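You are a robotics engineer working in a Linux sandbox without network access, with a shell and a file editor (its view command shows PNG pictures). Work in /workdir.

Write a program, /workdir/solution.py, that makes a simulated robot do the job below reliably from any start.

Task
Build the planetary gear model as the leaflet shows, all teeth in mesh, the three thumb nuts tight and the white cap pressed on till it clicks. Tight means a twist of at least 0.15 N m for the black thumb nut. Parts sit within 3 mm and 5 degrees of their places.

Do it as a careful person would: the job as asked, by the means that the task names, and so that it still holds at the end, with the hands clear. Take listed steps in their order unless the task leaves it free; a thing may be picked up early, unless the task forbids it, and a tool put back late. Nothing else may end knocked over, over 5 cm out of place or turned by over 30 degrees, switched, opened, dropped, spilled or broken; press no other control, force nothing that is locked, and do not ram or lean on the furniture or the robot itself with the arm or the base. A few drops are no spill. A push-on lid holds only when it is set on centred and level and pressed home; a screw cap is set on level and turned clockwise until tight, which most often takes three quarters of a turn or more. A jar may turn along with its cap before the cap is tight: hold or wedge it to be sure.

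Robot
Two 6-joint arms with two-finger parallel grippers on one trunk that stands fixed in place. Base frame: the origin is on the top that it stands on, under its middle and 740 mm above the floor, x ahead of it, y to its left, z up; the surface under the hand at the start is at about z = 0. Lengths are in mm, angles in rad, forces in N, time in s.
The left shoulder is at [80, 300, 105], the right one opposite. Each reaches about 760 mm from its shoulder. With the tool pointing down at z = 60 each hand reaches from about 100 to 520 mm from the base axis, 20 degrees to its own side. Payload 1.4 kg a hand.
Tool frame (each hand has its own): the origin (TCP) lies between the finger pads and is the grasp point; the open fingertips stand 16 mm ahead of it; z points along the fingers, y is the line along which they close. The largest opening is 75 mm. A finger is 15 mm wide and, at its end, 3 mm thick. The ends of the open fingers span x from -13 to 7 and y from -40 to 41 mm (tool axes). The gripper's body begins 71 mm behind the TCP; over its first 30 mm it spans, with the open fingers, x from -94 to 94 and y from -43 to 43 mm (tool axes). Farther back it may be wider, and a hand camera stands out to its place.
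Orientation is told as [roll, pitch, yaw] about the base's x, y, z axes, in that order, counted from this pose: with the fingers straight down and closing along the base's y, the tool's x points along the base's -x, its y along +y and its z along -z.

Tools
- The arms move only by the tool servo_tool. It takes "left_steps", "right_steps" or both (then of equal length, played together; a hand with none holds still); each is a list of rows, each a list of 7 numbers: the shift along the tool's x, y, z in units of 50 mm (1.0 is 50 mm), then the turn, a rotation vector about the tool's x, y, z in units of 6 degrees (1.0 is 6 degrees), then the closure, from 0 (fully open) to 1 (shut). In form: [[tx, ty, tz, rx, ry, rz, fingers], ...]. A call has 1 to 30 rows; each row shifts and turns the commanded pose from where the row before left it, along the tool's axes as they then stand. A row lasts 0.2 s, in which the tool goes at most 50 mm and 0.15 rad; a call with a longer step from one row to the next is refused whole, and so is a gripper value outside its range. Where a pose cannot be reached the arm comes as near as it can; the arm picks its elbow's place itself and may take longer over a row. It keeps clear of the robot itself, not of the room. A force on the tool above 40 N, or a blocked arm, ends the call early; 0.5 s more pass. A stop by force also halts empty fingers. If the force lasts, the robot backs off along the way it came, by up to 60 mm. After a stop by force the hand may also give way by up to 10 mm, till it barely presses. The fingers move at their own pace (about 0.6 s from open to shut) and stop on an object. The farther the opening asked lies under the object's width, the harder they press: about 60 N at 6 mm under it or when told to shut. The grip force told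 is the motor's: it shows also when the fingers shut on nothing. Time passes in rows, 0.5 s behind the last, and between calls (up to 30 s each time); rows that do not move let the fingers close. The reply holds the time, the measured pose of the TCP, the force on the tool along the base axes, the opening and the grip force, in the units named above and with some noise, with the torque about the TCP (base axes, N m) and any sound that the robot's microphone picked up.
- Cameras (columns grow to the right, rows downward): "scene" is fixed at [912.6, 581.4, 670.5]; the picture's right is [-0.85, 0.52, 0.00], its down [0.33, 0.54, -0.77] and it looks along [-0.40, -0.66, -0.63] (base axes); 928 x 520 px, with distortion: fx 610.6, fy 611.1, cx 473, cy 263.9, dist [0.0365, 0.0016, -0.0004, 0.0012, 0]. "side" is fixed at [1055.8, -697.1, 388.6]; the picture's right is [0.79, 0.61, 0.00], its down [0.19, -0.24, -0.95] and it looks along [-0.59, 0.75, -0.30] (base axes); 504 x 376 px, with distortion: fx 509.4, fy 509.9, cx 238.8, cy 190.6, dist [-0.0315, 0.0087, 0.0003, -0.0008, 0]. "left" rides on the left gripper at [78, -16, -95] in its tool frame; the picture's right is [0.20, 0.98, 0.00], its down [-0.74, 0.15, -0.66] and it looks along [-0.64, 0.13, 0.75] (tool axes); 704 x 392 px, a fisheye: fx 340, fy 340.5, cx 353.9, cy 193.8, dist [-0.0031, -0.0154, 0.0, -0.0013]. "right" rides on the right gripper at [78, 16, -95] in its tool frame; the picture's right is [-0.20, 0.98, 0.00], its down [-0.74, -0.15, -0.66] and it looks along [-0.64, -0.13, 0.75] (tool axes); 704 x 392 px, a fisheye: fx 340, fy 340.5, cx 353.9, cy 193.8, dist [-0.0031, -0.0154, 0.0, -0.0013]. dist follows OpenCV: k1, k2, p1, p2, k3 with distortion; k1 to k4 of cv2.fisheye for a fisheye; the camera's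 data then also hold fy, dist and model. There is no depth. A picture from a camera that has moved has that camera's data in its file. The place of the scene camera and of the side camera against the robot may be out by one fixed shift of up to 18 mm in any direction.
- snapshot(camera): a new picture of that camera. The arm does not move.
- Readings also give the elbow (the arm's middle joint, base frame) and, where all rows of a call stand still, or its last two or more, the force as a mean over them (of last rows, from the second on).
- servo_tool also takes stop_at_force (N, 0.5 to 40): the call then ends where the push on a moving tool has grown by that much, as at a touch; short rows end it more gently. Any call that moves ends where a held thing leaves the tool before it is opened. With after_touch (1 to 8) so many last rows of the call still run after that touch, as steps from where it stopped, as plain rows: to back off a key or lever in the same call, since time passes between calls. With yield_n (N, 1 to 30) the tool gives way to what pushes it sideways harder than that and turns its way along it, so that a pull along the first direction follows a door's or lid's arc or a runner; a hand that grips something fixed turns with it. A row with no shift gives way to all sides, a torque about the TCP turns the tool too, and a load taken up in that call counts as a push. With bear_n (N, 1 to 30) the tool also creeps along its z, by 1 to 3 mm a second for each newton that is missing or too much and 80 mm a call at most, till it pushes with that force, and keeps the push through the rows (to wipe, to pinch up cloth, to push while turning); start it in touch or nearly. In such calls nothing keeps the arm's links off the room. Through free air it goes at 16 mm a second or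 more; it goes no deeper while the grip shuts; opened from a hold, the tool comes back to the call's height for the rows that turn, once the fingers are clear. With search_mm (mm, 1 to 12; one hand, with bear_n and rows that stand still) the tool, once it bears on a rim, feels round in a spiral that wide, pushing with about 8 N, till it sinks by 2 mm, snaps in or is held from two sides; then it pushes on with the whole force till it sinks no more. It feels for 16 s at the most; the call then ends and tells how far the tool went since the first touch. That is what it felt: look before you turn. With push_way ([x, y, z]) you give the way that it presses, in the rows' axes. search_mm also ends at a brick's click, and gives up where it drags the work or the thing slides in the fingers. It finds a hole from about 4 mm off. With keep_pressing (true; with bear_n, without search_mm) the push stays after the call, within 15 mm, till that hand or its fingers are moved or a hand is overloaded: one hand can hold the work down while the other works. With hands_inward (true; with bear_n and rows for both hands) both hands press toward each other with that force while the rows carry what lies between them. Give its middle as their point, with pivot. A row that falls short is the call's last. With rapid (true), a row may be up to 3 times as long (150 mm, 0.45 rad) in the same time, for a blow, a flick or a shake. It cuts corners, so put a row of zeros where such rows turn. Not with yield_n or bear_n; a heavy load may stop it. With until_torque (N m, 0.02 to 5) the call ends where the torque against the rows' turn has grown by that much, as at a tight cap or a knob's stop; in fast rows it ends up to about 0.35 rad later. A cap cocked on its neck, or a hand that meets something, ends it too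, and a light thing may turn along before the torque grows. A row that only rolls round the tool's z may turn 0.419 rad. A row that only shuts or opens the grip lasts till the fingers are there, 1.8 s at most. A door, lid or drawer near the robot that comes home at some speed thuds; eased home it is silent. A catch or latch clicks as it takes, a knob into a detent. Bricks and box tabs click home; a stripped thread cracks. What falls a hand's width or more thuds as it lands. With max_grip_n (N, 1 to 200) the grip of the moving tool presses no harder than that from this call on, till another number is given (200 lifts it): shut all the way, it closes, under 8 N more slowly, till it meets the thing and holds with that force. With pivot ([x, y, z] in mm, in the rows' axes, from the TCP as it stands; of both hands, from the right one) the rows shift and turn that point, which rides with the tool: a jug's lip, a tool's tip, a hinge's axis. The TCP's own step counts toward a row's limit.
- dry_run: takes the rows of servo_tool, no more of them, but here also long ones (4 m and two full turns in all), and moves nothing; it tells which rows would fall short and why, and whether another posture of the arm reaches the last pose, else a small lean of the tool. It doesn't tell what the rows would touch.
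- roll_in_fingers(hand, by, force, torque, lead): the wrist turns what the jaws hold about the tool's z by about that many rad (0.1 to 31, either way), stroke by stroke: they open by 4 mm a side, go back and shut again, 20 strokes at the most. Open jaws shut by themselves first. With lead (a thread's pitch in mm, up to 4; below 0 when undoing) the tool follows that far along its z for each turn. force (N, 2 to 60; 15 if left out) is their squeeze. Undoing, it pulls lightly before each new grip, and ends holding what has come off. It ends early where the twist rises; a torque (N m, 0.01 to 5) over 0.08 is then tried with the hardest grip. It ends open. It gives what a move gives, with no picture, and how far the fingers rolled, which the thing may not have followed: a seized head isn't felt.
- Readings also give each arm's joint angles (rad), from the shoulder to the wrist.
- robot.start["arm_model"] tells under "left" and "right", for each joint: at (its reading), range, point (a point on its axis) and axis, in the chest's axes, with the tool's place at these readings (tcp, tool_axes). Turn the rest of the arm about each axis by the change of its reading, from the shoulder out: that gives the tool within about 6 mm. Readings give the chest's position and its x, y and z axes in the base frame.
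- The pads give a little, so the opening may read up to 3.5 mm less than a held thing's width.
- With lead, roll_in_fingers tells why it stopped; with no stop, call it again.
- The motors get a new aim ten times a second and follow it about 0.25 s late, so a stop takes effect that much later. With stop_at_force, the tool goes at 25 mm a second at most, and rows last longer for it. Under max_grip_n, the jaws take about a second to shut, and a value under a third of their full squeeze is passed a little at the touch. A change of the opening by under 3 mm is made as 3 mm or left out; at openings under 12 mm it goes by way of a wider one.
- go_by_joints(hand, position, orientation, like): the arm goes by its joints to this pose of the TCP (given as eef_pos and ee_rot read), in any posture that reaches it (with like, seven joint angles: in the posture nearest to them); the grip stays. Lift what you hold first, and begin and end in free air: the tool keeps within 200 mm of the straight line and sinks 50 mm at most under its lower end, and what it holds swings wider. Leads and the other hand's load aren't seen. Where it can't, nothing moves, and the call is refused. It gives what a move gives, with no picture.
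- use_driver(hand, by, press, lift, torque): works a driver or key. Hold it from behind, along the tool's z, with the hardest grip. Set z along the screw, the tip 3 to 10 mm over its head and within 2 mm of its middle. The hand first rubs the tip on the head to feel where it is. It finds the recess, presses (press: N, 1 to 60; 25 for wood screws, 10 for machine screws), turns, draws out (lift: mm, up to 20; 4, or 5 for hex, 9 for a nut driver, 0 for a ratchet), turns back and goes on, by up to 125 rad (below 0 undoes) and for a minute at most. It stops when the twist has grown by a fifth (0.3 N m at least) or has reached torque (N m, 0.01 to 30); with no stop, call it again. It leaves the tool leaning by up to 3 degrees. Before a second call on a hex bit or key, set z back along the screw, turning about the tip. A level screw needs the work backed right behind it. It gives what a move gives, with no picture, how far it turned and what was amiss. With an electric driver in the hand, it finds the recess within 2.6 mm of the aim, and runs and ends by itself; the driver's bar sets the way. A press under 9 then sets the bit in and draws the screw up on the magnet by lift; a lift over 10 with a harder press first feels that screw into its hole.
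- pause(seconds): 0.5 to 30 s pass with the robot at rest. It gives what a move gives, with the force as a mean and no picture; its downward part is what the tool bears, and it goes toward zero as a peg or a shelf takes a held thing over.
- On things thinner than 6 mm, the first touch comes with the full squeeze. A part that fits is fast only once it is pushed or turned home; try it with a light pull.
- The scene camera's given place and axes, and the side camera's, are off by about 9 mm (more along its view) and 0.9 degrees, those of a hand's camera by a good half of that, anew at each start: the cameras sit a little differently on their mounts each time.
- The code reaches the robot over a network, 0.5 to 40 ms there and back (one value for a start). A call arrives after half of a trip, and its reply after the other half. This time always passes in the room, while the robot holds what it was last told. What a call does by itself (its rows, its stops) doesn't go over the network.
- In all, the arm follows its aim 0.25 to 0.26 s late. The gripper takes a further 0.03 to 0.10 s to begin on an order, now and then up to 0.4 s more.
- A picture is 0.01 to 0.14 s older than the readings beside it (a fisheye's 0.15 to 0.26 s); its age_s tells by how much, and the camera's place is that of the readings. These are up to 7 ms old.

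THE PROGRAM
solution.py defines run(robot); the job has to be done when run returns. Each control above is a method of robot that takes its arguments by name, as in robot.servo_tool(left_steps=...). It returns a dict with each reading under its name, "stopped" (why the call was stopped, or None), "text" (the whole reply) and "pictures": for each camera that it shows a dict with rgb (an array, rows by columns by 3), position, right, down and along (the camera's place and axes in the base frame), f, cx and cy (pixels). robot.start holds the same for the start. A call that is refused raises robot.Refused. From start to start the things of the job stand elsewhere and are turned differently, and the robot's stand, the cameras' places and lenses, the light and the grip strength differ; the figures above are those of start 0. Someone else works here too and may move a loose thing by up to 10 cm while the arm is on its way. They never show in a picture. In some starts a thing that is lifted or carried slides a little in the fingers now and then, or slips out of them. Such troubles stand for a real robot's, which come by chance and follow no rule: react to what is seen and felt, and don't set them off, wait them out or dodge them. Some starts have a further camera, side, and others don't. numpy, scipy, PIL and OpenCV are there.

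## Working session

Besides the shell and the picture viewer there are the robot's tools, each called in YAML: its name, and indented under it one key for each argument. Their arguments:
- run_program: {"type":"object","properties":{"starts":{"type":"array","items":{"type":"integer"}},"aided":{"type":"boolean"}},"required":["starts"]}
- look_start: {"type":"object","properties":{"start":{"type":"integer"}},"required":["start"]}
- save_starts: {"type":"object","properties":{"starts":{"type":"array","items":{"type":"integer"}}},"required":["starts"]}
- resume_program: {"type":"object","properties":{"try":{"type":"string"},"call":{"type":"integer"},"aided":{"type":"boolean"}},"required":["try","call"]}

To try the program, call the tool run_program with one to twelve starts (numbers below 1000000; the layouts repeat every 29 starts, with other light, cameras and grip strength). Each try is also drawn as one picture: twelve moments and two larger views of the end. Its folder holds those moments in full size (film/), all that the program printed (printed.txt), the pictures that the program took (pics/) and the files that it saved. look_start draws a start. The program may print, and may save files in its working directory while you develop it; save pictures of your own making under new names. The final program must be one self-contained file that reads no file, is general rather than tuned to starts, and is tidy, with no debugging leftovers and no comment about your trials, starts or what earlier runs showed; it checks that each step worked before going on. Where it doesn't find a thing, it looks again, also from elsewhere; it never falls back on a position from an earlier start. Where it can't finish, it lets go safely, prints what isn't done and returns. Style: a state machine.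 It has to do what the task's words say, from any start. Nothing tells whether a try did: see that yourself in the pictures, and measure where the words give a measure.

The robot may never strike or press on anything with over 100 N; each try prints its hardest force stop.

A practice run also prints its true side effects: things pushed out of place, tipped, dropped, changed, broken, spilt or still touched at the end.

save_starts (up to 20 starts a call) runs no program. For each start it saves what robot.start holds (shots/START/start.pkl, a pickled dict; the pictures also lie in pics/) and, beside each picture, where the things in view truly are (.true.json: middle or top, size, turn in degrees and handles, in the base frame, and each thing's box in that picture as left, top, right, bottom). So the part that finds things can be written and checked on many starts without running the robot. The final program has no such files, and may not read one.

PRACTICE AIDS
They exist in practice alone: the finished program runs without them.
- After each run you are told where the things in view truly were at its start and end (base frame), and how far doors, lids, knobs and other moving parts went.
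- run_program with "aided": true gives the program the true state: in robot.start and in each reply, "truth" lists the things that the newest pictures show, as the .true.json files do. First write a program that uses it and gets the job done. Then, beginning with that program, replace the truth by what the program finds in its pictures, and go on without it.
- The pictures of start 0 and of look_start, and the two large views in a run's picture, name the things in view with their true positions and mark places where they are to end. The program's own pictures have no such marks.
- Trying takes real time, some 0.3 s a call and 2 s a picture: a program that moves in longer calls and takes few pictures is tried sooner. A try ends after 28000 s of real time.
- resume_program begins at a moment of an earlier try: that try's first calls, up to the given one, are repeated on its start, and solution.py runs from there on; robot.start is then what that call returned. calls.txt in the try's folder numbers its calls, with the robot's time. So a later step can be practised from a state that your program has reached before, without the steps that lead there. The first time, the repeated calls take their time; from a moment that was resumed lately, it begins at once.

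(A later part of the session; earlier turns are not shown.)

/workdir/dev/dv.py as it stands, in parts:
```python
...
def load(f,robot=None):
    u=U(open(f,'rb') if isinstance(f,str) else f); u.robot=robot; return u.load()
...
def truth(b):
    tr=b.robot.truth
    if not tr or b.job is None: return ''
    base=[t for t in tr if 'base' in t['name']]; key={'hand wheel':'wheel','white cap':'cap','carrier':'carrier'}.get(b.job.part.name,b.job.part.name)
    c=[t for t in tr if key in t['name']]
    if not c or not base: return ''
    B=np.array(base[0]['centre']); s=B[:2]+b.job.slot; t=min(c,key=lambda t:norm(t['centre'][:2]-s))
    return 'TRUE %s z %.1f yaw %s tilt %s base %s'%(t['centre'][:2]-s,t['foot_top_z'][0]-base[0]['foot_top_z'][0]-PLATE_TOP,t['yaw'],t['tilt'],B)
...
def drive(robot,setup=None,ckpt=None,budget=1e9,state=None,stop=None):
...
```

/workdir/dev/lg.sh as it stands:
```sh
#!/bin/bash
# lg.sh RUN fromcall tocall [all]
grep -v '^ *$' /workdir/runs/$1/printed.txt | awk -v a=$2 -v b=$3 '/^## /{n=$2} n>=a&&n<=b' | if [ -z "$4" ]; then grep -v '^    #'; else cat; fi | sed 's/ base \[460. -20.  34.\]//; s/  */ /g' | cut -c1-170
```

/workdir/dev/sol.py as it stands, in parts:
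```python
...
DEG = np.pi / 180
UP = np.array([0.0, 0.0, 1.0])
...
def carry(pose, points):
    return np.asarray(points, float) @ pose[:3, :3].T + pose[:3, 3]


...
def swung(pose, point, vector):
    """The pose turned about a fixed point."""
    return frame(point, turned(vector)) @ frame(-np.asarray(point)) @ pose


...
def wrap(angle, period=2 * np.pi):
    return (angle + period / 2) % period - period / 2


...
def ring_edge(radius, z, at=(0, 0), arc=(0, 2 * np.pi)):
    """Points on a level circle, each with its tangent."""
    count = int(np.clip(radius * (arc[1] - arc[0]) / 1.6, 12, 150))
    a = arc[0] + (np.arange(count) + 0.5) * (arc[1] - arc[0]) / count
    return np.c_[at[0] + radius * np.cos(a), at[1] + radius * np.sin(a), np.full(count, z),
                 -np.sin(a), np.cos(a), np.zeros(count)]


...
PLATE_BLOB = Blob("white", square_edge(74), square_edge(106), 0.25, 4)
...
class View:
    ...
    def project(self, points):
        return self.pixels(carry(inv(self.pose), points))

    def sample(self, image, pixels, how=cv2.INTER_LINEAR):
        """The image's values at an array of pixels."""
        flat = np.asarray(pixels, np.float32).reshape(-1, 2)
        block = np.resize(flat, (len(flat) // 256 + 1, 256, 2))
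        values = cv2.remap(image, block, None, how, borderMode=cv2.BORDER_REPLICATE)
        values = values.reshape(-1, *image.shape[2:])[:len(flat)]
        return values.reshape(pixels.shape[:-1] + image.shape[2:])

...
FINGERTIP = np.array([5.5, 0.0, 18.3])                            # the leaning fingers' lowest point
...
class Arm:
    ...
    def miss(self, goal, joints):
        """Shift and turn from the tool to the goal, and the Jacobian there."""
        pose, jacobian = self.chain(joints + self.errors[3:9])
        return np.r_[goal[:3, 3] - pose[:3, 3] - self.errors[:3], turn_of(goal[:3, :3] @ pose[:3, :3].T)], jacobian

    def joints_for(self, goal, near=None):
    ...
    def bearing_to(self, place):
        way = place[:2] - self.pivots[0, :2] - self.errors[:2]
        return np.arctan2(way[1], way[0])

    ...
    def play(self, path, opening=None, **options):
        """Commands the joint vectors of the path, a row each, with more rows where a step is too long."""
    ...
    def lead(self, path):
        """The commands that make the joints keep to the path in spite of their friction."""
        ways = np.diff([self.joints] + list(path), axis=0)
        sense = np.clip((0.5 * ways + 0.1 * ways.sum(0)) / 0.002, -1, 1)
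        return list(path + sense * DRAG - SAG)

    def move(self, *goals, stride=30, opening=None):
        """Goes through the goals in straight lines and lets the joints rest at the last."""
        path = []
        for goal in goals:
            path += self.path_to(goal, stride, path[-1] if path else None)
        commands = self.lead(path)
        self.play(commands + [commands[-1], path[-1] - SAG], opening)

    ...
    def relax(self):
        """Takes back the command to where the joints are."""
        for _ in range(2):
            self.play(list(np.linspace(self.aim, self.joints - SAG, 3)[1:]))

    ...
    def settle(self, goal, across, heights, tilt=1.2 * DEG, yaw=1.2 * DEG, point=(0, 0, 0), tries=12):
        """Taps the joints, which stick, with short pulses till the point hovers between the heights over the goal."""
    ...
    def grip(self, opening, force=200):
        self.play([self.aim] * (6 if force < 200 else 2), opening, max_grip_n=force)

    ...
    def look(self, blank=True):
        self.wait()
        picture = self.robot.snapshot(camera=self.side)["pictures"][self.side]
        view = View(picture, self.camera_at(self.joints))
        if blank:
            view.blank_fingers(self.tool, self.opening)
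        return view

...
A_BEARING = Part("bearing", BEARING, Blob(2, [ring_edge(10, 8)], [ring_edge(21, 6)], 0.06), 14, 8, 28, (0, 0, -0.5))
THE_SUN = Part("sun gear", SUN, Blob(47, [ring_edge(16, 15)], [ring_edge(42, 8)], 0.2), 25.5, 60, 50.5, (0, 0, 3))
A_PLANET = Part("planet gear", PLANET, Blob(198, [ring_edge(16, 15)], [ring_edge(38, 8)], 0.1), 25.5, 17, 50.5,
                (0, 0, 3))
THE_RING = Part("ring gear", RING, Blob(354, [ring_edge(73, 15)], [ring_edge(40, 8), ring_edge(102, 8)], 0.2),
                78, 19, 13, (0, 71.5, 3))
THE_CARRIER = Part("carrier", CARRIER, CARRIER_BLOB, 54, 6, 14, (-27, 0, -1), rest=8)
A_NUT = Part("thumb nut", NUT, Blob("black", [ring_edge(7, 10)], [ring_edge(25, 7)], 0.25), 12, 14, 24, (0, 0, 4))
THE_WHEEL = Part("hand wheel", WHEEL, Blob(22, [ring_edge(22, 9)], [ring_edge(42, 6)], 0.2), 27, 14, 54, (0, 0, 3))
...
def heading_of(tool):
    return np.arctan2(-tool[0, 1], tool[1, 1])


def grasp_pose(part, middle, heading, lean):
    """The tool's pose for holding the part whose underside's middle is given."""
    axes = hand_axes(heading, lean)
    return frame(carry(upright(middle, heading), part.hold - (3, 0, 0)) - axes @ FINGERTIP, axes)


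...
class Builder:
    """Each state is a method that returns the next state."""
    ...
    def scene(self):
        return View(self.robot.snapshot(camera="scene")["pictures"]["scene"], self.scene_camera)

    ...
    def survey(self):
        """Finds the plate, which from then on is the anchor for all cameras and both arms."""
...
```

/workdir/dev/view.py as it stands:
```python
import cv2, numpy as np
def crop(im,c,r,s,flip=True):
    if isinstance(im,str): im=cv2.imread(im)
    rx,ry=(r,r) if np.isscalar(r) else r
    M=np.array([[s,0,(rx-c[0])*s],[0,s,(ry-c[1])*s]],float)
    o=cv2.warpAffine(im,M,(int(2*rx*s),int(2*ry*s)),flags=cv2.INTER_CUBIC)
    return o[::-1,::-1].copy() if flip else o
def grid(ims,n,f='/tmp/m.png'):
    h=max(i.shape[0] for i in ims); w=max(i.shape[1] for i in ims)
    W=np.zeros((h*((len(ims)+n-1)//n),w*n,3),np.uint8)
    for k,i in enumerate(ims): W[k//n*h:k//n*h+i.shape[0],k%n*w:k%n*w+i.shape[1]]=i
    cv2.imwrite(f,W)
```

```bash
cd /workdir; dev/lg.sh 020_start15 60 3000 | awk '/ring gear/{p=1} p' | head -60; dev/lg.sh 020_start12 234 240 all; ls shots | tr '\n' ' '
```

```text
## 630 find_part ring gear [0 0] t=701 real=2309
## 633 take_part ring gear [0 0] t=706 real=2314
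 settle True 4 [-0.28 -0.45 -0.29] [ 0.85 -0.42 0.14] q2 1.91
## 645 carry_part ring gear [0 0] t=719 real=2341
 => 648 off [-3.25 0.89 35.59] tip [3.91 0.64] yaw 0.4 F [-3. -1.8 -1.4] w 12.0 TRUE [-1. 1.] z 27.6 yaw 127.0 tilt 6 base [459. -20. 37.]
## 648 line_up ring gear [0 0] t=724 real=2351
 => 651 off [-1.2 -0.06 18. ] tip [-2.13 -0.32] yaw 0.6 F [ 0.3 -0.3 -1.1] w 12.0 TRUE [ 0. -1.] z 18.6 yaw 127.0 tilt 1 base [459. -20. 37.]
 settle False 12 [ 0.23 -0.22 -1.57] [-0.93 0.95 -0.17] q2 0.94
 => 665 off [ 0.73 -0.12 20.26] tip [-1.32 -0.76] yaw 0.2 F [-0.5 -0.8 1.1] w 12.0 TRUE [ 1. -1.] z 21.6 yaw 126.0 tilt 1 base [459. -20. 37.]
## 665 pass_gate ring gear [0 0] t=740 real=2404
 => 670 off [-2.42 -1.09 1.04] tip [0.41 0.17] yaw 0.2 F [1.2 1.4 4. ] w 12.0 TRUE [ 0. -1.] z 0.6 yaw 126.0 tilt 2 base [459. -20. 37.]
## 670 push_home ring gear [0 0] t=746 real=2430
 => 675 off [-2.34 -0.01 1.78] tip [0.5 0.06] yaw 0.3 F [-0.6 -0.1 3.1] w 12.0 TRUE [ 0. -1.] z -0.4 yaw 126.0 tilt 2 base [459. -20. 37.]
 => 680 off [-2.49 -0.93 0.6 ] tip [0.63 0.05] yaw 0.2 F [6. 4.7 6.7] w 12.0 TRUE [ 0. -1.] z -0.4 yaw 126.0 tilt 2 base [459. -20. 37.]
## 680 let_go ring gear [0 0] t=758 real=2505
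## 684 choose_job ring gear [0 0] t=763 real=2518
## 684 tidy_up ring gear [0 0] t=763 real=2518
 settle True 1 [-1.04 2.41 2.58] [ 0.37 -1.34 -0.51] q2 1.57
END call 700 t=796 real=2556
## 234 choose_job sun gear [0 0] t=268 real=649
## 234 find_part hand wheel [0 0] t=268 real=649
 #237 WHEEL 0.90/303 [561.64 144.6 7.56] d[ 5.39 -0.94 -1.44] [ 0.07 0.44 -27.49]
## 237 find_part hand wheel [0 0] t=272 real=656
 #240 WHEEL 0.97/298 [561.69 148.14 7.29] d[ 6.05 0.54 -1.71] [ 0.19 0.33 -27.96]
## 240 take_part hand wheel [0 0] t=275 real=660
 #243 WHEEL 0.99/299 [561.18 147.68 7.14] d[-0.23 -0.64 -0.15] [0.12 0.32 0.14]
 settle True 3 [0.32 0.57 0.52] [-0.51 -0.43 0.51] q2 1.20
 #251 WHEEL 0.99/266 [559.99 147.58 16.82] d[-0.64 -0.36 0.34] [0.17 0.56 0.14]
0 1 10 11 12 13 14 15 16 17 18 19 2 20 21 22 23 24 25 26 27 28 3 4 5 6 7 8 9 
```

```bash
cd /workdir; cat > dev/hue.py <<'E'
import sys,json; sys.path.insert(0,'dev')
from dv import *
class R:
    def __init__(s,st): s.start=st
    def snapshot(s,camera): return s.start
rows=[]
for n in range(29):
    st=pickle.load(open('shots/%d/start.pkl'%n,'rb')); b=Builder(R(st)); b.survey(); v=b.scene()
    P=lambda pts: np.median(v.sample(v.rgb,v.project(pts)),0)
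    white=P(carry(b.plate,PLATE_BLOB.inside)); board=P(carry(b.plate,PLATE_BLOB.outside-(0,0,9)))
    o=b.plate[:3,3]-(460,-20,18.4); out=[]
    for part,xy in((A_BEARING,(555,125)),(THE_SUN,(375,135)),(A_PLANET,(455,-170)),(THE_RING,(415,-312)),(THE_CARRIER,(404.6,275)),(THE_WHEEL,(470,140))):
        pts=part.blob.inside if part is not THE_CARRIER else ring_edge(12,6)[:,:3]
        c=P(pts+o+(*xy,9+part.rest))
        h=[cv2.cvtColor(np.float32([[x]]),cv2.COLOR_RGB2HSV)[0,0] for x in(c,c*white.mean()/white)]
        out.append([wrap(h[0][0]-part.blob.colour,360),wrap(h[1][0]-part.blob.colour,360),h[0][1],h[1][1]])
    rows.append(out)
    if n<8: print(n,white,board,board/white)
A=np.array(rows); print('mean\n',A.mean(0),'\nstd\n',A.std(0))
E
python dev/hue.py | cut -c1-200
```

```text
0 [205.51 206.38 204.01] [ 80.48  92.63 102.53] [0.39 0.45 0.5 ]
1 [205.45 206.71 205.57] [ 79.33  91.55 102.12] [0.39 0.44 0.5 ]
2 [228.47 224.63 224.04] [ 88.47 100.45 110.81] [0.39 0.45 0.49]
3 [221.   200.46 174.04] [88.33 90.23 85.72] [0.4  0.45 0.49]
4 [215.2  209.17 198.5 ] [85.34 94.39 97.8 ] [0.4  0.45 0.49]
5 [220.16 212.61 207.35] [ 84.3   92.84 100.8 ] [0.38 0.44 0.49]
6 [220.93 208.82 192.24] [87.45 92.97 94.59] [0.4  0.45 0.49]
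7 [215.39 214.86 212.57] [ 81.21  93.01 102.06] [0.38 0.43 0.48]
mean
 [[ 4.25  2.55  0.49  0.46]
 [-2.39 -1.4   0.87  0.86]
 [-1.44  1.04  0.53  0.56]
 [ 2.08  1.    0.71  0.71]
 [-2.03  2.59  0.46  0.47]
 [ 3.27  3.61  0.77  0.76]] 
std
 [[ 2.    1.29  0.06  0.05]
 [ 1.74  0.59  0.03  0.03]
 [ 2.57  0.62  0.04  0.02]
 [ 1.29  0.62  0.03  0.03]
 [13.28 14.74  0.11  0.11]
 [ 1.16  0.9   0.03  0.02]]
```

```bash
cd /workdir/dev; python ov.py 020_start15 636 645 648 651 665 680 -b 100,0,600,330 -z 1.3 -n 3; ./lg.sh 020_start15 630 690 all | grep RING
```

```text
 #633 RING 0.95/478 [ 425.72 -320.38 10.38] d[-2.81 5.77 1.38] [-1.28 -1.07 -0.16]
 #636 RING 0.96/454 [ 424.5 -320.51 9.71] d[-1.22 -0.14 -0.67] [-1.25 -1.06 -0.13]
 #645 RING 0.90/409 [ 422.6 -322.21 14.63] d[ 3.39 0.14 -0.4 ] [-0.84 -1.32 3.29]
 #648 RING 0.91/422 [464.65 -19.58 55.02] d[ 2.43 0.02 -6.78] [1.7 2.32 0.95]
 #651 RING 0.94/415 [466.03 -20.3 37.48] d[ 0.95 -0.42 1.52] [-1.67 -3.47 -0.02]
 #665 RING 0.95/415 [467.09 -19.76 39.99] d[ 0.03 -0.01 -0.11] [ 0.08 -0.06 0. ]
 #670 RING 0.95/402 [465.2 -20.09 20.81] d[ 0.02 -0. -0.04] [0.01 0.06 0.03]
 #675 RING 0.95/403 [465.41 -20.48 20.34] d[-0.04 0.03 -0.11] [0.1 0.15 0.02]
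 #680 RING 0.94/401 [465.21 -19.77 20.48] d[-0.08 -0.08 0.17] [-0.08 0.34 -0.01]
 #684 RING 0.94/449 [465.81 -20.72 20.24] d[-0.07 -1.12 -0.23] [ 0.02 0.06 -0.09]
```

View /tmp/m.png

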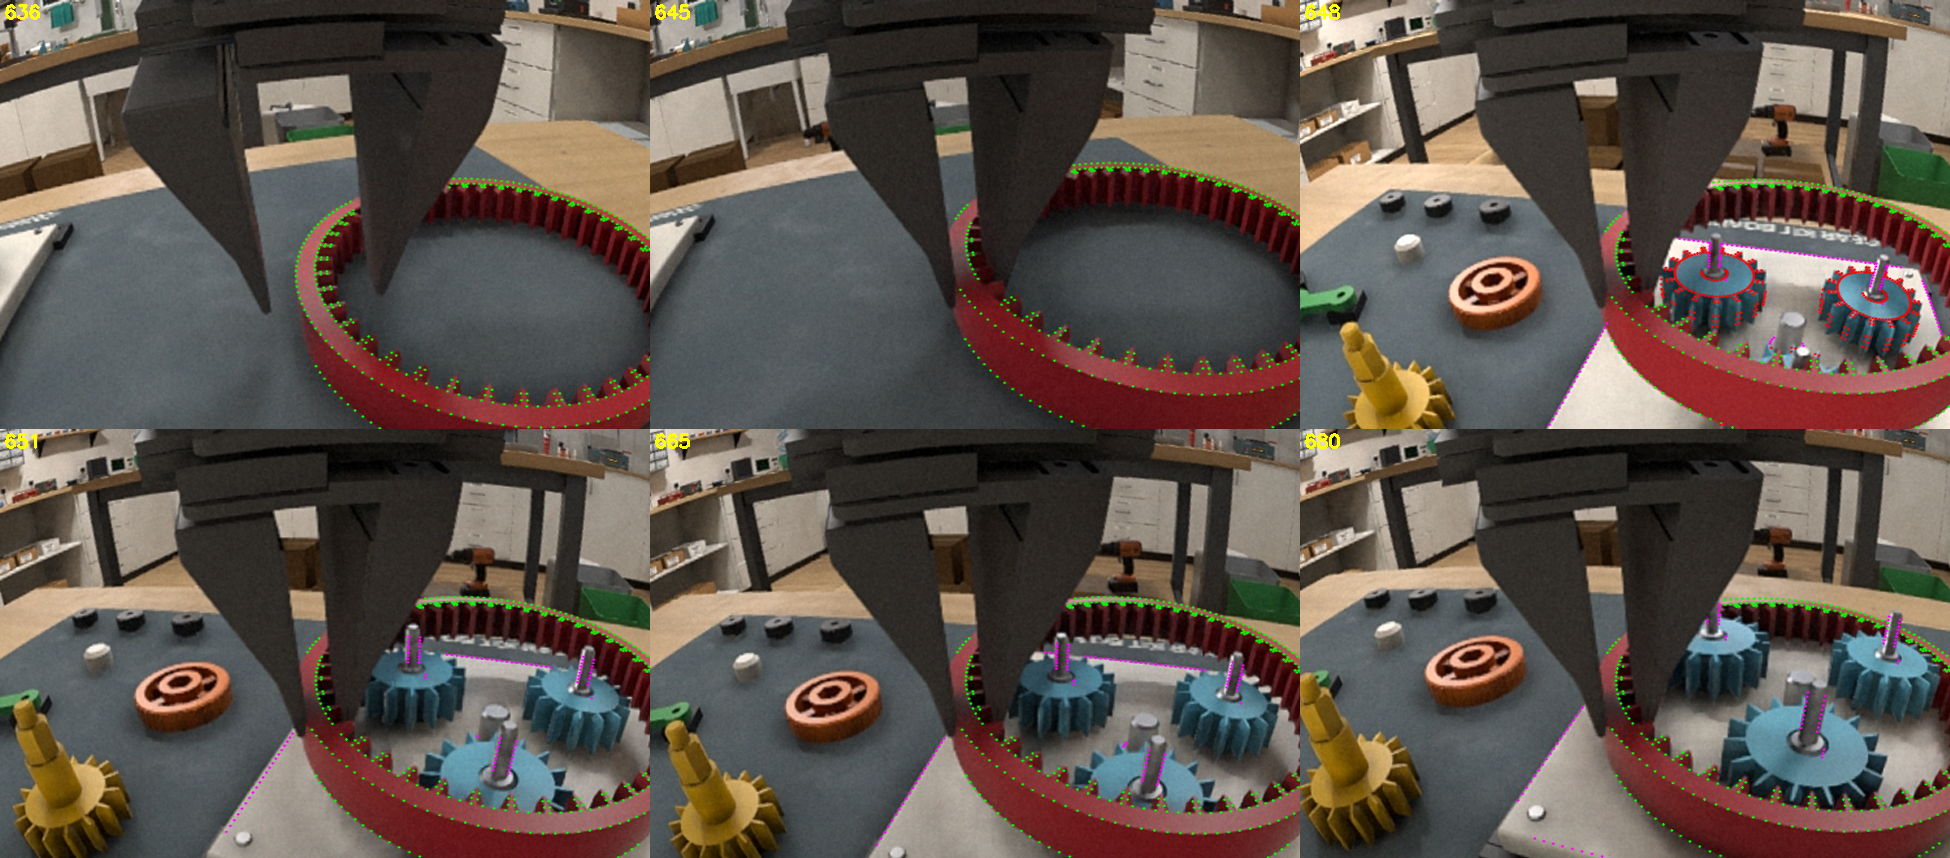

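```bash
cd /workdir; grep '^## ' runs/020_start10/printed.txt | sed -n '8,24p'; grep '^## ' runs/020_start9/printed.txt | grep -E 'screw|let_go' | head -4; dev/lg.sh 020_start9 100 260 | awk '/screw_nut/{p=1} p' | sed -n '26,50p' | cut -c1-190 | sed 's/TRUE//'
```

```text
## 71 carry_part carrier [0 0] t=107 real=140
## 74 line_up carrier [0 0] t=112 real=149
## 81 pass_gate carrier [0 0] t=118 real=161
## 86 line_up carrier [0 0] t=123 real=169
## 100 pass_gate carrier [0 0] t=136 real=186
## 105 push_home carrier [0 0] t=140 real=197
## 110 let_go carrier [0 0] t=146 real=218
## 114 choose_job carrier [0 0] t=150 real=224
## 114 find_part thumb nut [ 22.5  -38.97] t=150 real=224
## 117 take_part thumb nut [ 22.5  -38.97] t=155 real=229
## 129 carry_part thumb nut [ 22.5  -38.97] t=167 real=246
## 132 line_up thumb nut [ 22.5  -38.97] t=172 real=256
## 148 pass_gate thumb nut [ 22.5  -38.97] t=185 real=283
## 153 push_home thumb nut [ 22.5  -38.97] t=190 real=295
## 158 screw_nut thumb nut [ 22.5  -38.97] t=196 real=327
## 249 let_go thumb nut [ 22.5  -38.97] t=378 real=1040
## 253 choose_job thumb nut [ 22.5  -38.97] t=382 real=1046
## 124 let_go carrier [0 0] t=157 real=241
## 200 screw_nut thumb nut [-45.   0.] t=233 real=413
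## 316 let_go thumb nut [-45.   0.] t=504 real=1392
## 362 screw_nut thumb nut [22.5  38.97] t=554 real=1500
 19 back [ 0.51 -0.39 0.77] [0.8 0.65 0.93] turn [1.07 0.03 0.42] [-0.12 0.15 -1.04] M [-0.08 -0.03 0.16] F [-5.2 1.7 0.1] w 23.0 7.2 tot 1499 
 20 back [-1.26 2.01 -0.73] [0.88 0.82 1.06] turn [1.12 0.07 0.64] [ 0.12 0.01 -1.11] M [-0.05 0.04 0.13] F [-3.1 1.5 0. ] w 23.5 8.9 tot 1573 
 21 back [ 1.52 -0.99 0.55] [0.79 0.64 0.92] turn [ 1.09 -0.02 0.23] [-0.16 -0.13 -1.12] M [-0.03 0.03 0.09] F [-2.5 0.3 -0.3] w 23.0 7.0 tot 1648 
 22 back [-0.8 0.84 -0.09] [0.88 0.79 1.01] turn [0.81 0.69 0.43] [ 0.04 -0.01 -1.23] M [-0.02 -0.01 0.13] F [-2.9 0.2 0.4] w 23.2 6.2 tot 1723 
 23 back [-0.46 -0. -1. ] [0.97 0.82 0.87] turn [0.9 0.65 0.46] [-0.06 -0.07 -0.99] M [-0.07 -0.03 0.11] F [-1.4 -0.1 0.2] w 23.5 6.9 tot 1798 
 M [-0.01 0.02 0.07]  [ 0. -0.] z 27.6 yaw 105.0 tilt 0
 24 back [0.63 0.03 0.26] [1.03 0.66 1.1 ] turn [1.15 0.32 0.38] [ 0.11 0.28 -1.12] M [-0.08 -0.01 0.1 ] F [-5.2 3.9 -0.3] w 23.2 7.5 tot 1873 
 25 back [ 1.68 -1.99 1.31] [0.87 0.5 1.03] turn [ 1.14 -0.3 -0.03] [ 0.02 0.26 -1.29] M [-0.02 -0.04 0.14] F [-1.6 0. 0.3] w 23.5 6.9 tot 1948 
 26 back [-0.73 0.63 -0.47] [0.88 0.8 1.21] turn [ 1.06 -0.13 0.39] [ 0.24 0.2 -0.92] M [-0.04 -0.03 0.1 ] F [-5.3 1.6 -0.6] w 23.2 7.2 tot 2023 
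 27 back [-0.67 0.47 -0.14] [1. 0.69 1.12] turn [0.93 0.26 0.34] [ 0.09 0.27 -1.03] M [-0.02 -0.02 0.1 ] F [-2.8 0.2 0. ] w 23.0 7.0 tot 2098 
 28 back [ 0.97 -0.99 -0.8 ] [0.97 0.75 1.03] turn [1.05 0.18 0.17] [ 0.14 0.2 -0.89] M [-0.03 -0.04 0.12] F [-1.1 0.5 0.3] w 23.5 8.6 tot 2173 
 29 back [-2.08 0.9 -0.3 ] [1. 0.91 1.11] turn [ 1.05 -1.07 0.07] [-0.19 0.13 -1.53] M [-0.03 0. 0.14] F [-1.1 -0.4 -0.2] w 23.2 8.9 tot 2247 
 30 back [ 1.89 -0.73 1.57] [0.87 0.66 1.14] turn [ 0.68 -0.02 -0.6 ] [ 0.14 0.04 -1.27] M [-0.02 -0.08 0.16] F [-3.1 0.8 0.4] w 23.5 9.4 tot 2322 
 31 back [-1.7 0.72 -0.78] [1.12 0.82 0.83] turn [ 0.81 0.5 -0.07] [ 0.25 0.18 -1.65] M [-0.02 0.06 0.15] F [-1.5 0.5 0.4] w 23.5 9.0 tot 2396 
 M [-0.09 -0.05 0.14]  [ 0. -0.] z 26.6 yaw 56.0 tilt 0
 32 back [ 0.04 -0.54 -0.77] [0.86 0.8 0.98] turn [ 0.29 1.37 -0.44] [ 0.41 0.07 -1.36] M [-0.03 -0.04 0.2 ] F [-2.9 0.4 -0.3] w 23.5 8.9 tot 2471 
 33 back [ 0.98 -0.58 1.27] [0.95 0.72 1.07] turn [0.21 2.29 0.04] [ 0.58 0.44 -1.15] M [-0.11 -0.01 0.18] F [-4. 0.3 0. ] w 23.5 9.2 tot 2546 
 34 back [-0.97 1.2 -0.5 ] [0.95 0.99 0.85] turn [0.16 2.48 0.44] [ 0.57 0.29 -1.16] M [-0.08 -0.08 0.16] F [-4.6 2.4 -0.1] w 23.5 9.4 tot 2621 
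 35 back [-0.37 0.05 0.62] [1. 0.91 0.99] turn [0.14 1.19 0.1 ] [ 0.39 0.31 -1.47] M [-0.06 0. 0.21] F [-4.9 1.4 0. ] w 23.5 9.5 tot 2695 
 36 back [ 1.44 -1.3 -0.11] [1.1 0.68 0.96] turn [-0.03 2.55 -0.29] [ 0.62 0.36 -1.39] M [-0.03 0.01 0.17] F [-2.5 -0.1 0.5] w 23.5 8.4 tot 2770 
 37 back [-0.36 1.52 -1.12] [1.05 0.89 1. ] turn [0.23 1.9 0.08] [ 0.48 0.67 -1.09] M [-0.06 -0.04 0.18] F [-4. -0.7 -0.6] w 23.5 9.5 tot 2845 
 38 back [ 0.22 -1.64 0.38] [1. 0.68 1.03] turn [0.14 1.74 0.16] [ 0.38 0.39 -1.16] M [-0.05 0. 0.21] F [-1.4 -1. 0.4] w 23.5 9.6 tot 2920 
 39 back [-0.96 0.26 0.63] [1.12 0.81 1.07] turn [0.46 0.76 0.21] [ 0.3 0.41 -1.14] M [-0.05 -0.02 0.19] F [-2.6 0.9 -0.5] w 23.5 9.2 tot 2995 
 M [-0.08 -0.06 0.17]  [ 0. -0.] z 26.6 yaw 54.0 tilt 0
 40 back [0.09 0.14 0.06] [1.1 0.93 1.15] turn [-0.07 3.72 -0.15] [ 0.7 0.61 -0.95] M [-0.05 -0.07 0.17] F [-3.1 0.6 0.9] w 23.5 9.1 tot 3070 
```

```bash
cd /workdir; cp solution.py dev/sol020.py; cat > solution.py <<'E'
import sys; sys.path.insert(0,'/workdir/dev')
from dv import *
def test(b):
    a=b.arm; z=26.7; lean=35*DEG; half=25*DEG
    be=a.bearing_to(carry(b.base,(*b.job.slot,0))); c=carry(b.base,(*b.job.slot,z))
    def pose(t): return grasp_pose(A_NUT,c,be+t,lean)
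    def rep(s): print('  ',s,'head %.1f'%(wrap(heading_of(a.tool)-be)/DEG),'M',a.moment,'F',a.force,'w',a.opening,a.squeeze,'miss',a.miss(pose(wrap(heading_of(a.tool)-be)),a.joints)[0][:3],flush=True)
    for k,force in enumerate((45,45,200)):
        a.grip(34); a.move(pose(half),stride=20); a.settle(pose(half),1,(-1,1),2*DEG,4*DEG,point=FINGERTIP)
        a.look(); print(truth(b))
        a.grip(0,force); rep('gripped'); start=a.tool
        if k==1:
            P=[]
            for t in np.arange(1,17)*3*DEG: P.append(a.joints_for(swung(start,c,-t*UP),P[-1] if P else a.joints))
            try: a.play(a.lead(P),until_torque=0.3)
            except Trouble as e: print(e)
            rep('after'); a.look(); rep('rest'); print(truth(b))
        else:
            for t in np.arange(1,13)*4*DEG:
                a.play(a.lead([a.joints_for(swung(start,c,-t*UP),a.joints)])); rep('t %.0f'%(t/DEG))
                if k==0 and a.moment[2]>.42: break
            a.look(); rep('rest'); print(truth(b))
        a.relax(); rep('relaxed')
Builder.test=test
def run(robot):
    drive(robot,None,'/workdir/runs/020_start10/ck/0249_let_go.pkl',budget=1500,state='test')
E
grep -c . runs/020_start10/calls.txt; sed -n '245,252p' runs/020_start10/calls.txt | cut -c1-120
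```

```text
586
245 372.0 s snapshot
246 374.3 s servo_tool
247 376.9 s servo_tool
248 377.9 s pause
249 377.9 s snapshot
250 379.0 s servo_tool
251 381.1 s servo_tool
252 382.1 s pause
```

resume_program:
  try: "020_start10"
  call: 249
  aided: true

```text
start 10: the program ran to its end; ended at 425 s after 50 calls; force stops 0; side effects: pg nut0 is still touched; picture: runs/021_start10/film.png
truly, at the start (base frame, mm): sealed bearing middle [555.0, 125.0, 13.0], turned 90.0 degrees; sealed bearing middle [555.0, -240.0, 13.0], turned 90.0 degrees; sealed bearing middle [555.0, -300.0, 13.0], turned 90.0 degrees; sealed bearing middle [555.0, -360.0, 13.0], turned 90.0 degrees; sun gear middle [375.0, 135.0, 39.0], turned 90.0 degrees; planet gear middle [370.0, -170.0, 18.0], turned 90.0 degrees; planet gear middle [455.0, -170.0, 18.0], turned 90.0 degrees; planet gear middle [540.0, -170.0, 18.0], turned 90.0 degrees; ring gear middle [415.0, -312.0, 19.0], turned 90.0 degrees; planet carrier middle [394.0, 275.0, 20.0], turned 90.0 degrees; hand wheel middle [470.0, 140.0, 16.0], turned 90.0 degrees; black thumb nut middle [555.0, 195.0, 16.0], turned 90.0 degrees; black thumb nut middle [555.0, 255.0, 16.0], turned 90.0 degrees; black thumb nut middle [555.0, 315.0, 16.0], turned 90.0 degrees; shaft cap middle [495.0, 235.0, 16.0], turned 90.0 degrees; gear model base middle [460.0, -20.0, 34.0], turned 90.0 degrees
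truly, at the end (base frame, mm): sealed bearing middle [555.0, 125.0, 13.0], turned 90.0 degrees; sealed bearing middle [555.0, -240.0, 13.0], turned 90.0 degrees; sealed bearing middle [555.0, -300.0, 13.0], turned 90.0 degrees; sealed bearing middle [555.0, -360.0, 13.0], turned 90.0 degrees; sun gear middle [375.0, 135.0, 39.0], turned 90.0 degrees; planet gear middle [370.0, -170.0, 18.0], turned 90.0 degrees; planet gear middle [455.0, -170.0, 18.0], turned 90.0 degrees; planet gear middle [540.0, -170.0, 18.0], turned 90.0 degrees; ring gear middle [415.0, -312.0, 19.0], turned 90.0 degrees; planet carrier middle [448.0, -20.0, 42.0], turned 90.0 degrees; hand wheel middle [470.0, 140.0, 16.0], turned 90.0 degrees; black thumb nut middle [482.0, -59.0, 52.0], turned 23.0 degrees; black thumb nut middle [555.0, 255.0, 16.0], turned 90.0 degrees; black thumb nut middle [555.0, 315.0, 16.0], turned 90.0 degrees; shaft cap middle [495.0, 235.0, 16.0], turned 90.0 degrees; gear model base middle [460.0, -20.0, 34.0], turned 90.0 degrees
22.3 50.1 miss [-4.45  0.24 -2.71]
   t 24 head 7.6 M [ 0.19 -0.01  0.59] F [ 6.6 -8.8  2.5] w 22.3 50.3 miss [-4.46  0.46 -2.88]
   t 28 head 3.6 M [ 0.11 -0.1   0.58] F [ 2.3 -4.1  1.8] w 22.3 50.1 miss [-3.99  0.71 -2.31]
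   t 32 head -0.6 M [ 0.05 -0.15  0.53] F [-4.1  0.9 -0.5] w 22.3 49.7 miss [-3.36  0.81 -1.85]
   t 36 head -5.0 M [-0.01 -0.1   0.46] F [-9.3  5.4  0.1] w 22.3 50.1 miss [-2.65  0.23 -1.19]
   t 40 head -9.4 M [ 0.02 -0.14  0.39] F [-9.1  5.2 -0.5] w 22.3 49.5 miss [-2.22  0.01 -1.23]
   t 44 head -13.3 M [ 0.01 -0.13  0.47] F [-9.2  5.   0.1] w 22.3 49.9 miss [-1.52 -0.18 -1.33]
   t 48 head -16.5 M [ 0.01 -0.05  0.6 ] F [-10.    5.1  -0.2] w 22.3 49.9 miss [-1.03 -0.32 -1.37]
   rest head -17.3 M [ 0.02 -0.03  0.51] F [-9.1  5.1 -0.4] w 22.3 49.7 miss [-0.97 -0.26 -1.37]
TRUE [-0.5  -0.03] z 26.6 yaw 23.0 tilt 0 base [460. -20.  34.]
   relaxed head -17.2 M [-0.11 -0.03 -0.12] F [-0.7  0.4 -0.1] w 22.3 50.1 miss [-0.53  0.58 -1.94]
END call 299 t=425 real=169
```

```bash
cd /workdir; grep -v '^ *$' runs/021_start10/printed.txt | sed 's/  */ /g; s/ base.*//' | cut -c1-190
```

```text
## 249 test thumb nut [ 22.5 -38.97] t=0 real=0
 settle True 3 [ 0.28 -0.36 -0.17] [-0.16 0.23 -0.51] q2 1.12
TRUE [-0.5 -0.03] z 26.6 yaw 46.0 tilt 0
 gripped head 25.5 M [-0.02 -0.02 -0.05] F [-1.5 1.8 -0.1] w 22.3 50.0 miss [ 0.22 -0.26 -0.52]
 t 4 head 24.1 M [-0.15 0.06 0.37] F [ 7.1 -6.6 2.8] w 22.3 49.7 miss [-1.39 -1.54 -0.87]
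 t 8 head 20.6 M [-0.12 0.05 0.41] F [ 5.2 -7.6 2.2] w 22.3 50.4 miss [-1.33 -1.48 -1.08]
 t 12 head 16.5 M [-0.11 -0.01 0.48] F [ 6. -7.1 2.3] w 22.3 50.0 miss [-1.45 -1.28 -1.07]
 rest head 15.7 M [-0.04 0.01 0.4 ] F [ 5.3 -6.8 0.8] w 22.3 49.8 miss [-1.4 -1.05 -1.06]
TRUE [-0.5 -0.03] z 26.6 yaw 36.0 tilt 0
 relaxed head 15.6 M [-0.01 -0.02 -0.01] F [ 0.8 0.2 -0.5] w 22.3 49.2 miss [ 0.01 0.07 -0.56]
 settle True 1 [ 0.2 0.83 -0.33] [-0.19 0.15 0.38] q2 1.11
TRUE [-0.5 -0.03] z 26.6 yaw 36.0 tilt 0
 gripped head 24.8 M [ 0.14 0.05 -0.02] F [ 3.4 -3.1 1.3] w 22.7 49.8 miss [-0.09 -0.14 -0.12]
 [271] stopped in row 4 (left hand): the torque grew by the amount asked; the commanded pose is now the measured one
the left arm was stopped: stopped in row 4 (left hand): the torque grew by the amount asked; the commanded pose is now the measured one
 after head 19.3 M [-0.17 0. -0.14] F [-0.1 2.2 1. ] w 22.3 49.7 miss [-1.19 -0.44 0.05]
 rest head 19.3 M [-0.04 -0.01 -0.13] F [-0.8 1.5 -0.4] w 22.3 49.6 miss [-1.18 -0.44 0.14]
TRUE [-0.5 -0.03] z 26.6 yaw 36.0 tilt 0
 relaxed head 19.3 M [-0.08 -0.06 -0.12] F [-2.9 3.1 0.3] w 22.3 50.0 miss [-0.99 -0.36 -0.13]
 settle True 3 [ 0.23 0.85 -0.01] [ 0.8 -1.12 -2.39] q2 1.08
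TRUE [-0.5 -0.03] z 26.6 yaw 36.0 tilt 0
 gripped head 27.7 M [ 0.08 -0.05 -0.03] F [ 0.4 -0.2 0.6] w 22.7 50.4 miss [-1.95 -0.43 -2.28]
 t 4 head 26.4 M [0.08 0.03 0.35] F [ 6.4 -7.7 2.7] w 22.7 49.8 miss [-3.01 -1.31 -2.84]
 t 8 head 22.5 M [0.07 0. 0.36] F [ 7. -8.5 2.4] w 22.7 50.2 miss [-3.93 -0.98 -2.67]
 t 12 head 18.9 M [0.14 0.08 0.46] F [ 7.3 -7.7 2.5] w 22.3 49.9 miss [-4.45 -0.48 -2.98]
 t 16 head 14.6 M [0.12 0.05 0.5 ] F [ 3.7 -5.8 1.8] w 22.3 50.0 miss [-4.42 -0.05 -2.82]
 t 20 head 10.9 M [ 0.23 -0.02 0.55] F [ 5.5 -7.4 2. ] w 22.3 50.1 miss [-4.45 0.24 -2.71]
 t 24 head 7.6 M [ 0.19 -0.01 0.59] F [ 6.6 -8.8 2.5] w 22.3 50.3 miss [-4.46 0.46 -2.88]
 t 28 head 3.6 M [ 0.11 -0.1 0.58] F [ 2.3 -4.1 1.8] w 22.3 50.1 miss [-3.99 0.71 -2.31]
 t 32 head -0.6 M [ 0.05 -0.15 0.53] F [-4.1 0.9 -0.5] w 22.3 49.7 miss [-3.36 0.81 -1.85]
 t 36 head -5.0 M [-0.01 -0.1 0.46] F [-9.3 5.4 0.1] w 22.3 50.1 miss [-2.65 0.23 -1.19]
 t 40 head -9.4 M [ 0.02 -0.14 0.39] F [-9.1 5.2 -0.5] w 22.3 49.5 miss [-2.22 0.01 -1.23]
 t 44 head -13.3 M [ 0.01 -0.13 0.47] F [-9.2 5. 0.1] w 22.3 49.9 miss [-1.52 -0.18 -1.33]
 t 48 head -16.5 M [ 0.01 -0.05 0.6 ] F [-10. 5.1 -0.2] w 22.3 49.9 miss [-1.03 -0.32 -1.37]
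 rest head -17.3 M [ 0.02 -0.03 0.51] F [-9.1 5.1 -0.4] w 22.3 49.7 miss [-0.97 -0.26 -1.37]
TRUE [-0.5 -0.03] z 26.6 yaw 23.0 tilt 0
 relaxed head -17.2 M [-0.11 -0.03 -0.12] F [-0.7 0.4 -0.1] w 22.3 50.1 miss [-0.53 0.58 -1.94]
END call 299 t=425 real=169
```

```bash
cd /workdir; cat runs/019_*/printed.txt runs/020_*/printed.txt | grep '^    #' | awk '{split($3,a,"/"); print $2,a[1],a[2]}' | python -c "
import sys,collections,numpy as np
D=collections.defaultdict(list)
for l in sys.stdin:
    n,s,c=l.split(); D[n].append((float(s),float(c)))
for n,v in D.items():
    v=np.array(v); print(n,len(v),'support',np.quantile(v[:,0],[0,.05,.5]).round(2),'count',np.quantile(v[:,1],[0,.05,.5]))
"; dev/lg.sh 020_start9 124 199 | cut -c1-130 | sed 's/ F \[.*\] w/ w/'
```

```text
PLATE 588 support [0.34 0.54 0.83] count [ 79.  146.  264.5]
OPEN_FINGERS 20 support [0.96 0.97 0.98] count [112. 112. 112.]
LEAFLET 93 support [0.44 0.73 0.98] count [277.  285.2 288. ]
BEARING 190 support [0.81 0.85 0.94] count [104.   109.45 144.  ]
SUN 40 support [0.8  0.82 0.87] count [ 69.   149.95 173.  ]
PLANET 85 support [0.   0.8  0.88] count [  0.  126.6 162. ]
CARRIER 52 support [0.64 0.68 0.85] count [120.  121.  136.5]
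NUT 75 support [0.6  0.67 0.95] count [53. 53. 55.]
WHEEL 51 support [0.65 0.66 0.7 ] count [253. 261. 278.]
SHANK 2 support [0.94 0.94 0.94] count [157.   157.25 159.5 ]
CAP 31 support [0.76 0.76 0.83] count [31. 32. 49.]
RING 10 support [0.9  0.9  0.94] count [401.   401.45 415.  ]
## 124 let_go carrier [0 0] t=157 real=241
## 128 choose_job carrier [0 0] t=162 real=247
## 128 find_part thumb nut [-45. 0.] t=162 real=247
## 131 take_part thumb nut [-45. 0.] t=166 real=253
 settle True 5 [-0.85 -0.07 0.06] [ 0.12 -0.48 -1.32] q2 1.10
## 144 carry_part thumb nut [-45. 0.] t=180 real=271
 => 147 off [-7.41 0.04 56.13] tip [ 0.24 -0.14] yaw -0.6 w 22.4 TRUE [-7. -0.] z 55.6 yaw 58.0 tilt 0
## 147 line_up thumb nut [-45. 0.] t=185 real=280
 => 150 off [-2.87 -0.47 49.22] tip [-0.11 -0.05] yaw 0.1 w 22.4 TRUE [-3. -1.] z 48.6 yaw 58.0 tilt 1
 settle True 3 [-0.7 -0.13 -4.04] [ 0.02 -0.79 -2.32] q2 1.13
 => 155 off [ 2.54 1.35 43.28] tip [0.66 0.37] yaw 2.5 w 22.4 TRUE [3. 1.] z 42.6 yaw 61.0 tilt 1
 settle True 4 [ 0.04 0.53 -3.61] [-0.89 -0.21 0.46] q2 1.13
 => 161 off [ 0.17 -1.39 43.38] tip [-0.31 -0.47] yaw -0.6 w 22.4 TRUE [ 0. -2.] z 42.6 yaw 57.0 tilt 1
 settle True 8 [-0.23 0.75 -3.85] [-0.67 -0.17 0.02] q2 1.13
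 => 171 off [ 0.93 -0.59 43.6 ] tip [-0.29 -0.43] yaw 0.1 w 22.4 TRUE [ 1. -1.] z 43.6 yaw 58.0 tilt 1
## 171 pass_gate thumb nut [-45. 0.] t=205 real=318
 => 176 off [ 0.56 -0.22 38.68] tip [ 0.13 -0.94] yaw 0.0 w 22.4 TRUE [ 1. -1.] z 38.6 yaw 58.0 tilt 0
## 176 line_up thumb nut [-45. 0.] t=210 real=333
 settle True 2 [-0.57 0.53 -2.89] [-0.82 -0.06 -0.13] q2 1.13
 => 180 off [ 0.57 -0.52 42.35] tip [-0.07 -0.4 ] yaw 0.1 w 22.4 TRUE [ 1. -1.] z 41.6 yaw 58.0 tilt 1
## 180 pass_gate thumb nut [-45. 0.] t=213 real=339
 => 185 off [ 0.06 -0.25 38.41] tip [ 0.36 -0.98] yaw 0.2 w 22.4 TRUE [ 0. -1.] z 38.6 yaw 58.0 tilt 0
## 185 line_up thumb nut [-45. 0.] t=218 real=353
 settle True 3 [-0.5 0.53 -5.3 ] [-0.64 -0.69 -1.61] q2 1.13
 => 190 off [ 0.06 0.08 44.76] tip [ 0.33 -0.21] yaw 1.5 w 22.4 TRUE [ 0. -0.] z 44.6 yaw 60.0 tilt 1
## 190 pass_gate thumb nut [-45. 0.] t=222 real=361
 => 195 off [-0.53 0.48 32.91] tip [ 0.69 -0.66] yaw 1.6 w 22.4 TRUE [ 0. -0.] z 32.6 yaw 60.0 tilt 0
## 195 push_home thumb nut [-45. 0.] t=227 real=381
 => 200 off [-0.55 0.48 32.9 ] tip [ 0.52 -0.71] yaw 1.2 w 22.4 TRUE [ 0. -0.] z 32.6 yaw 59.0 tilt 0
```

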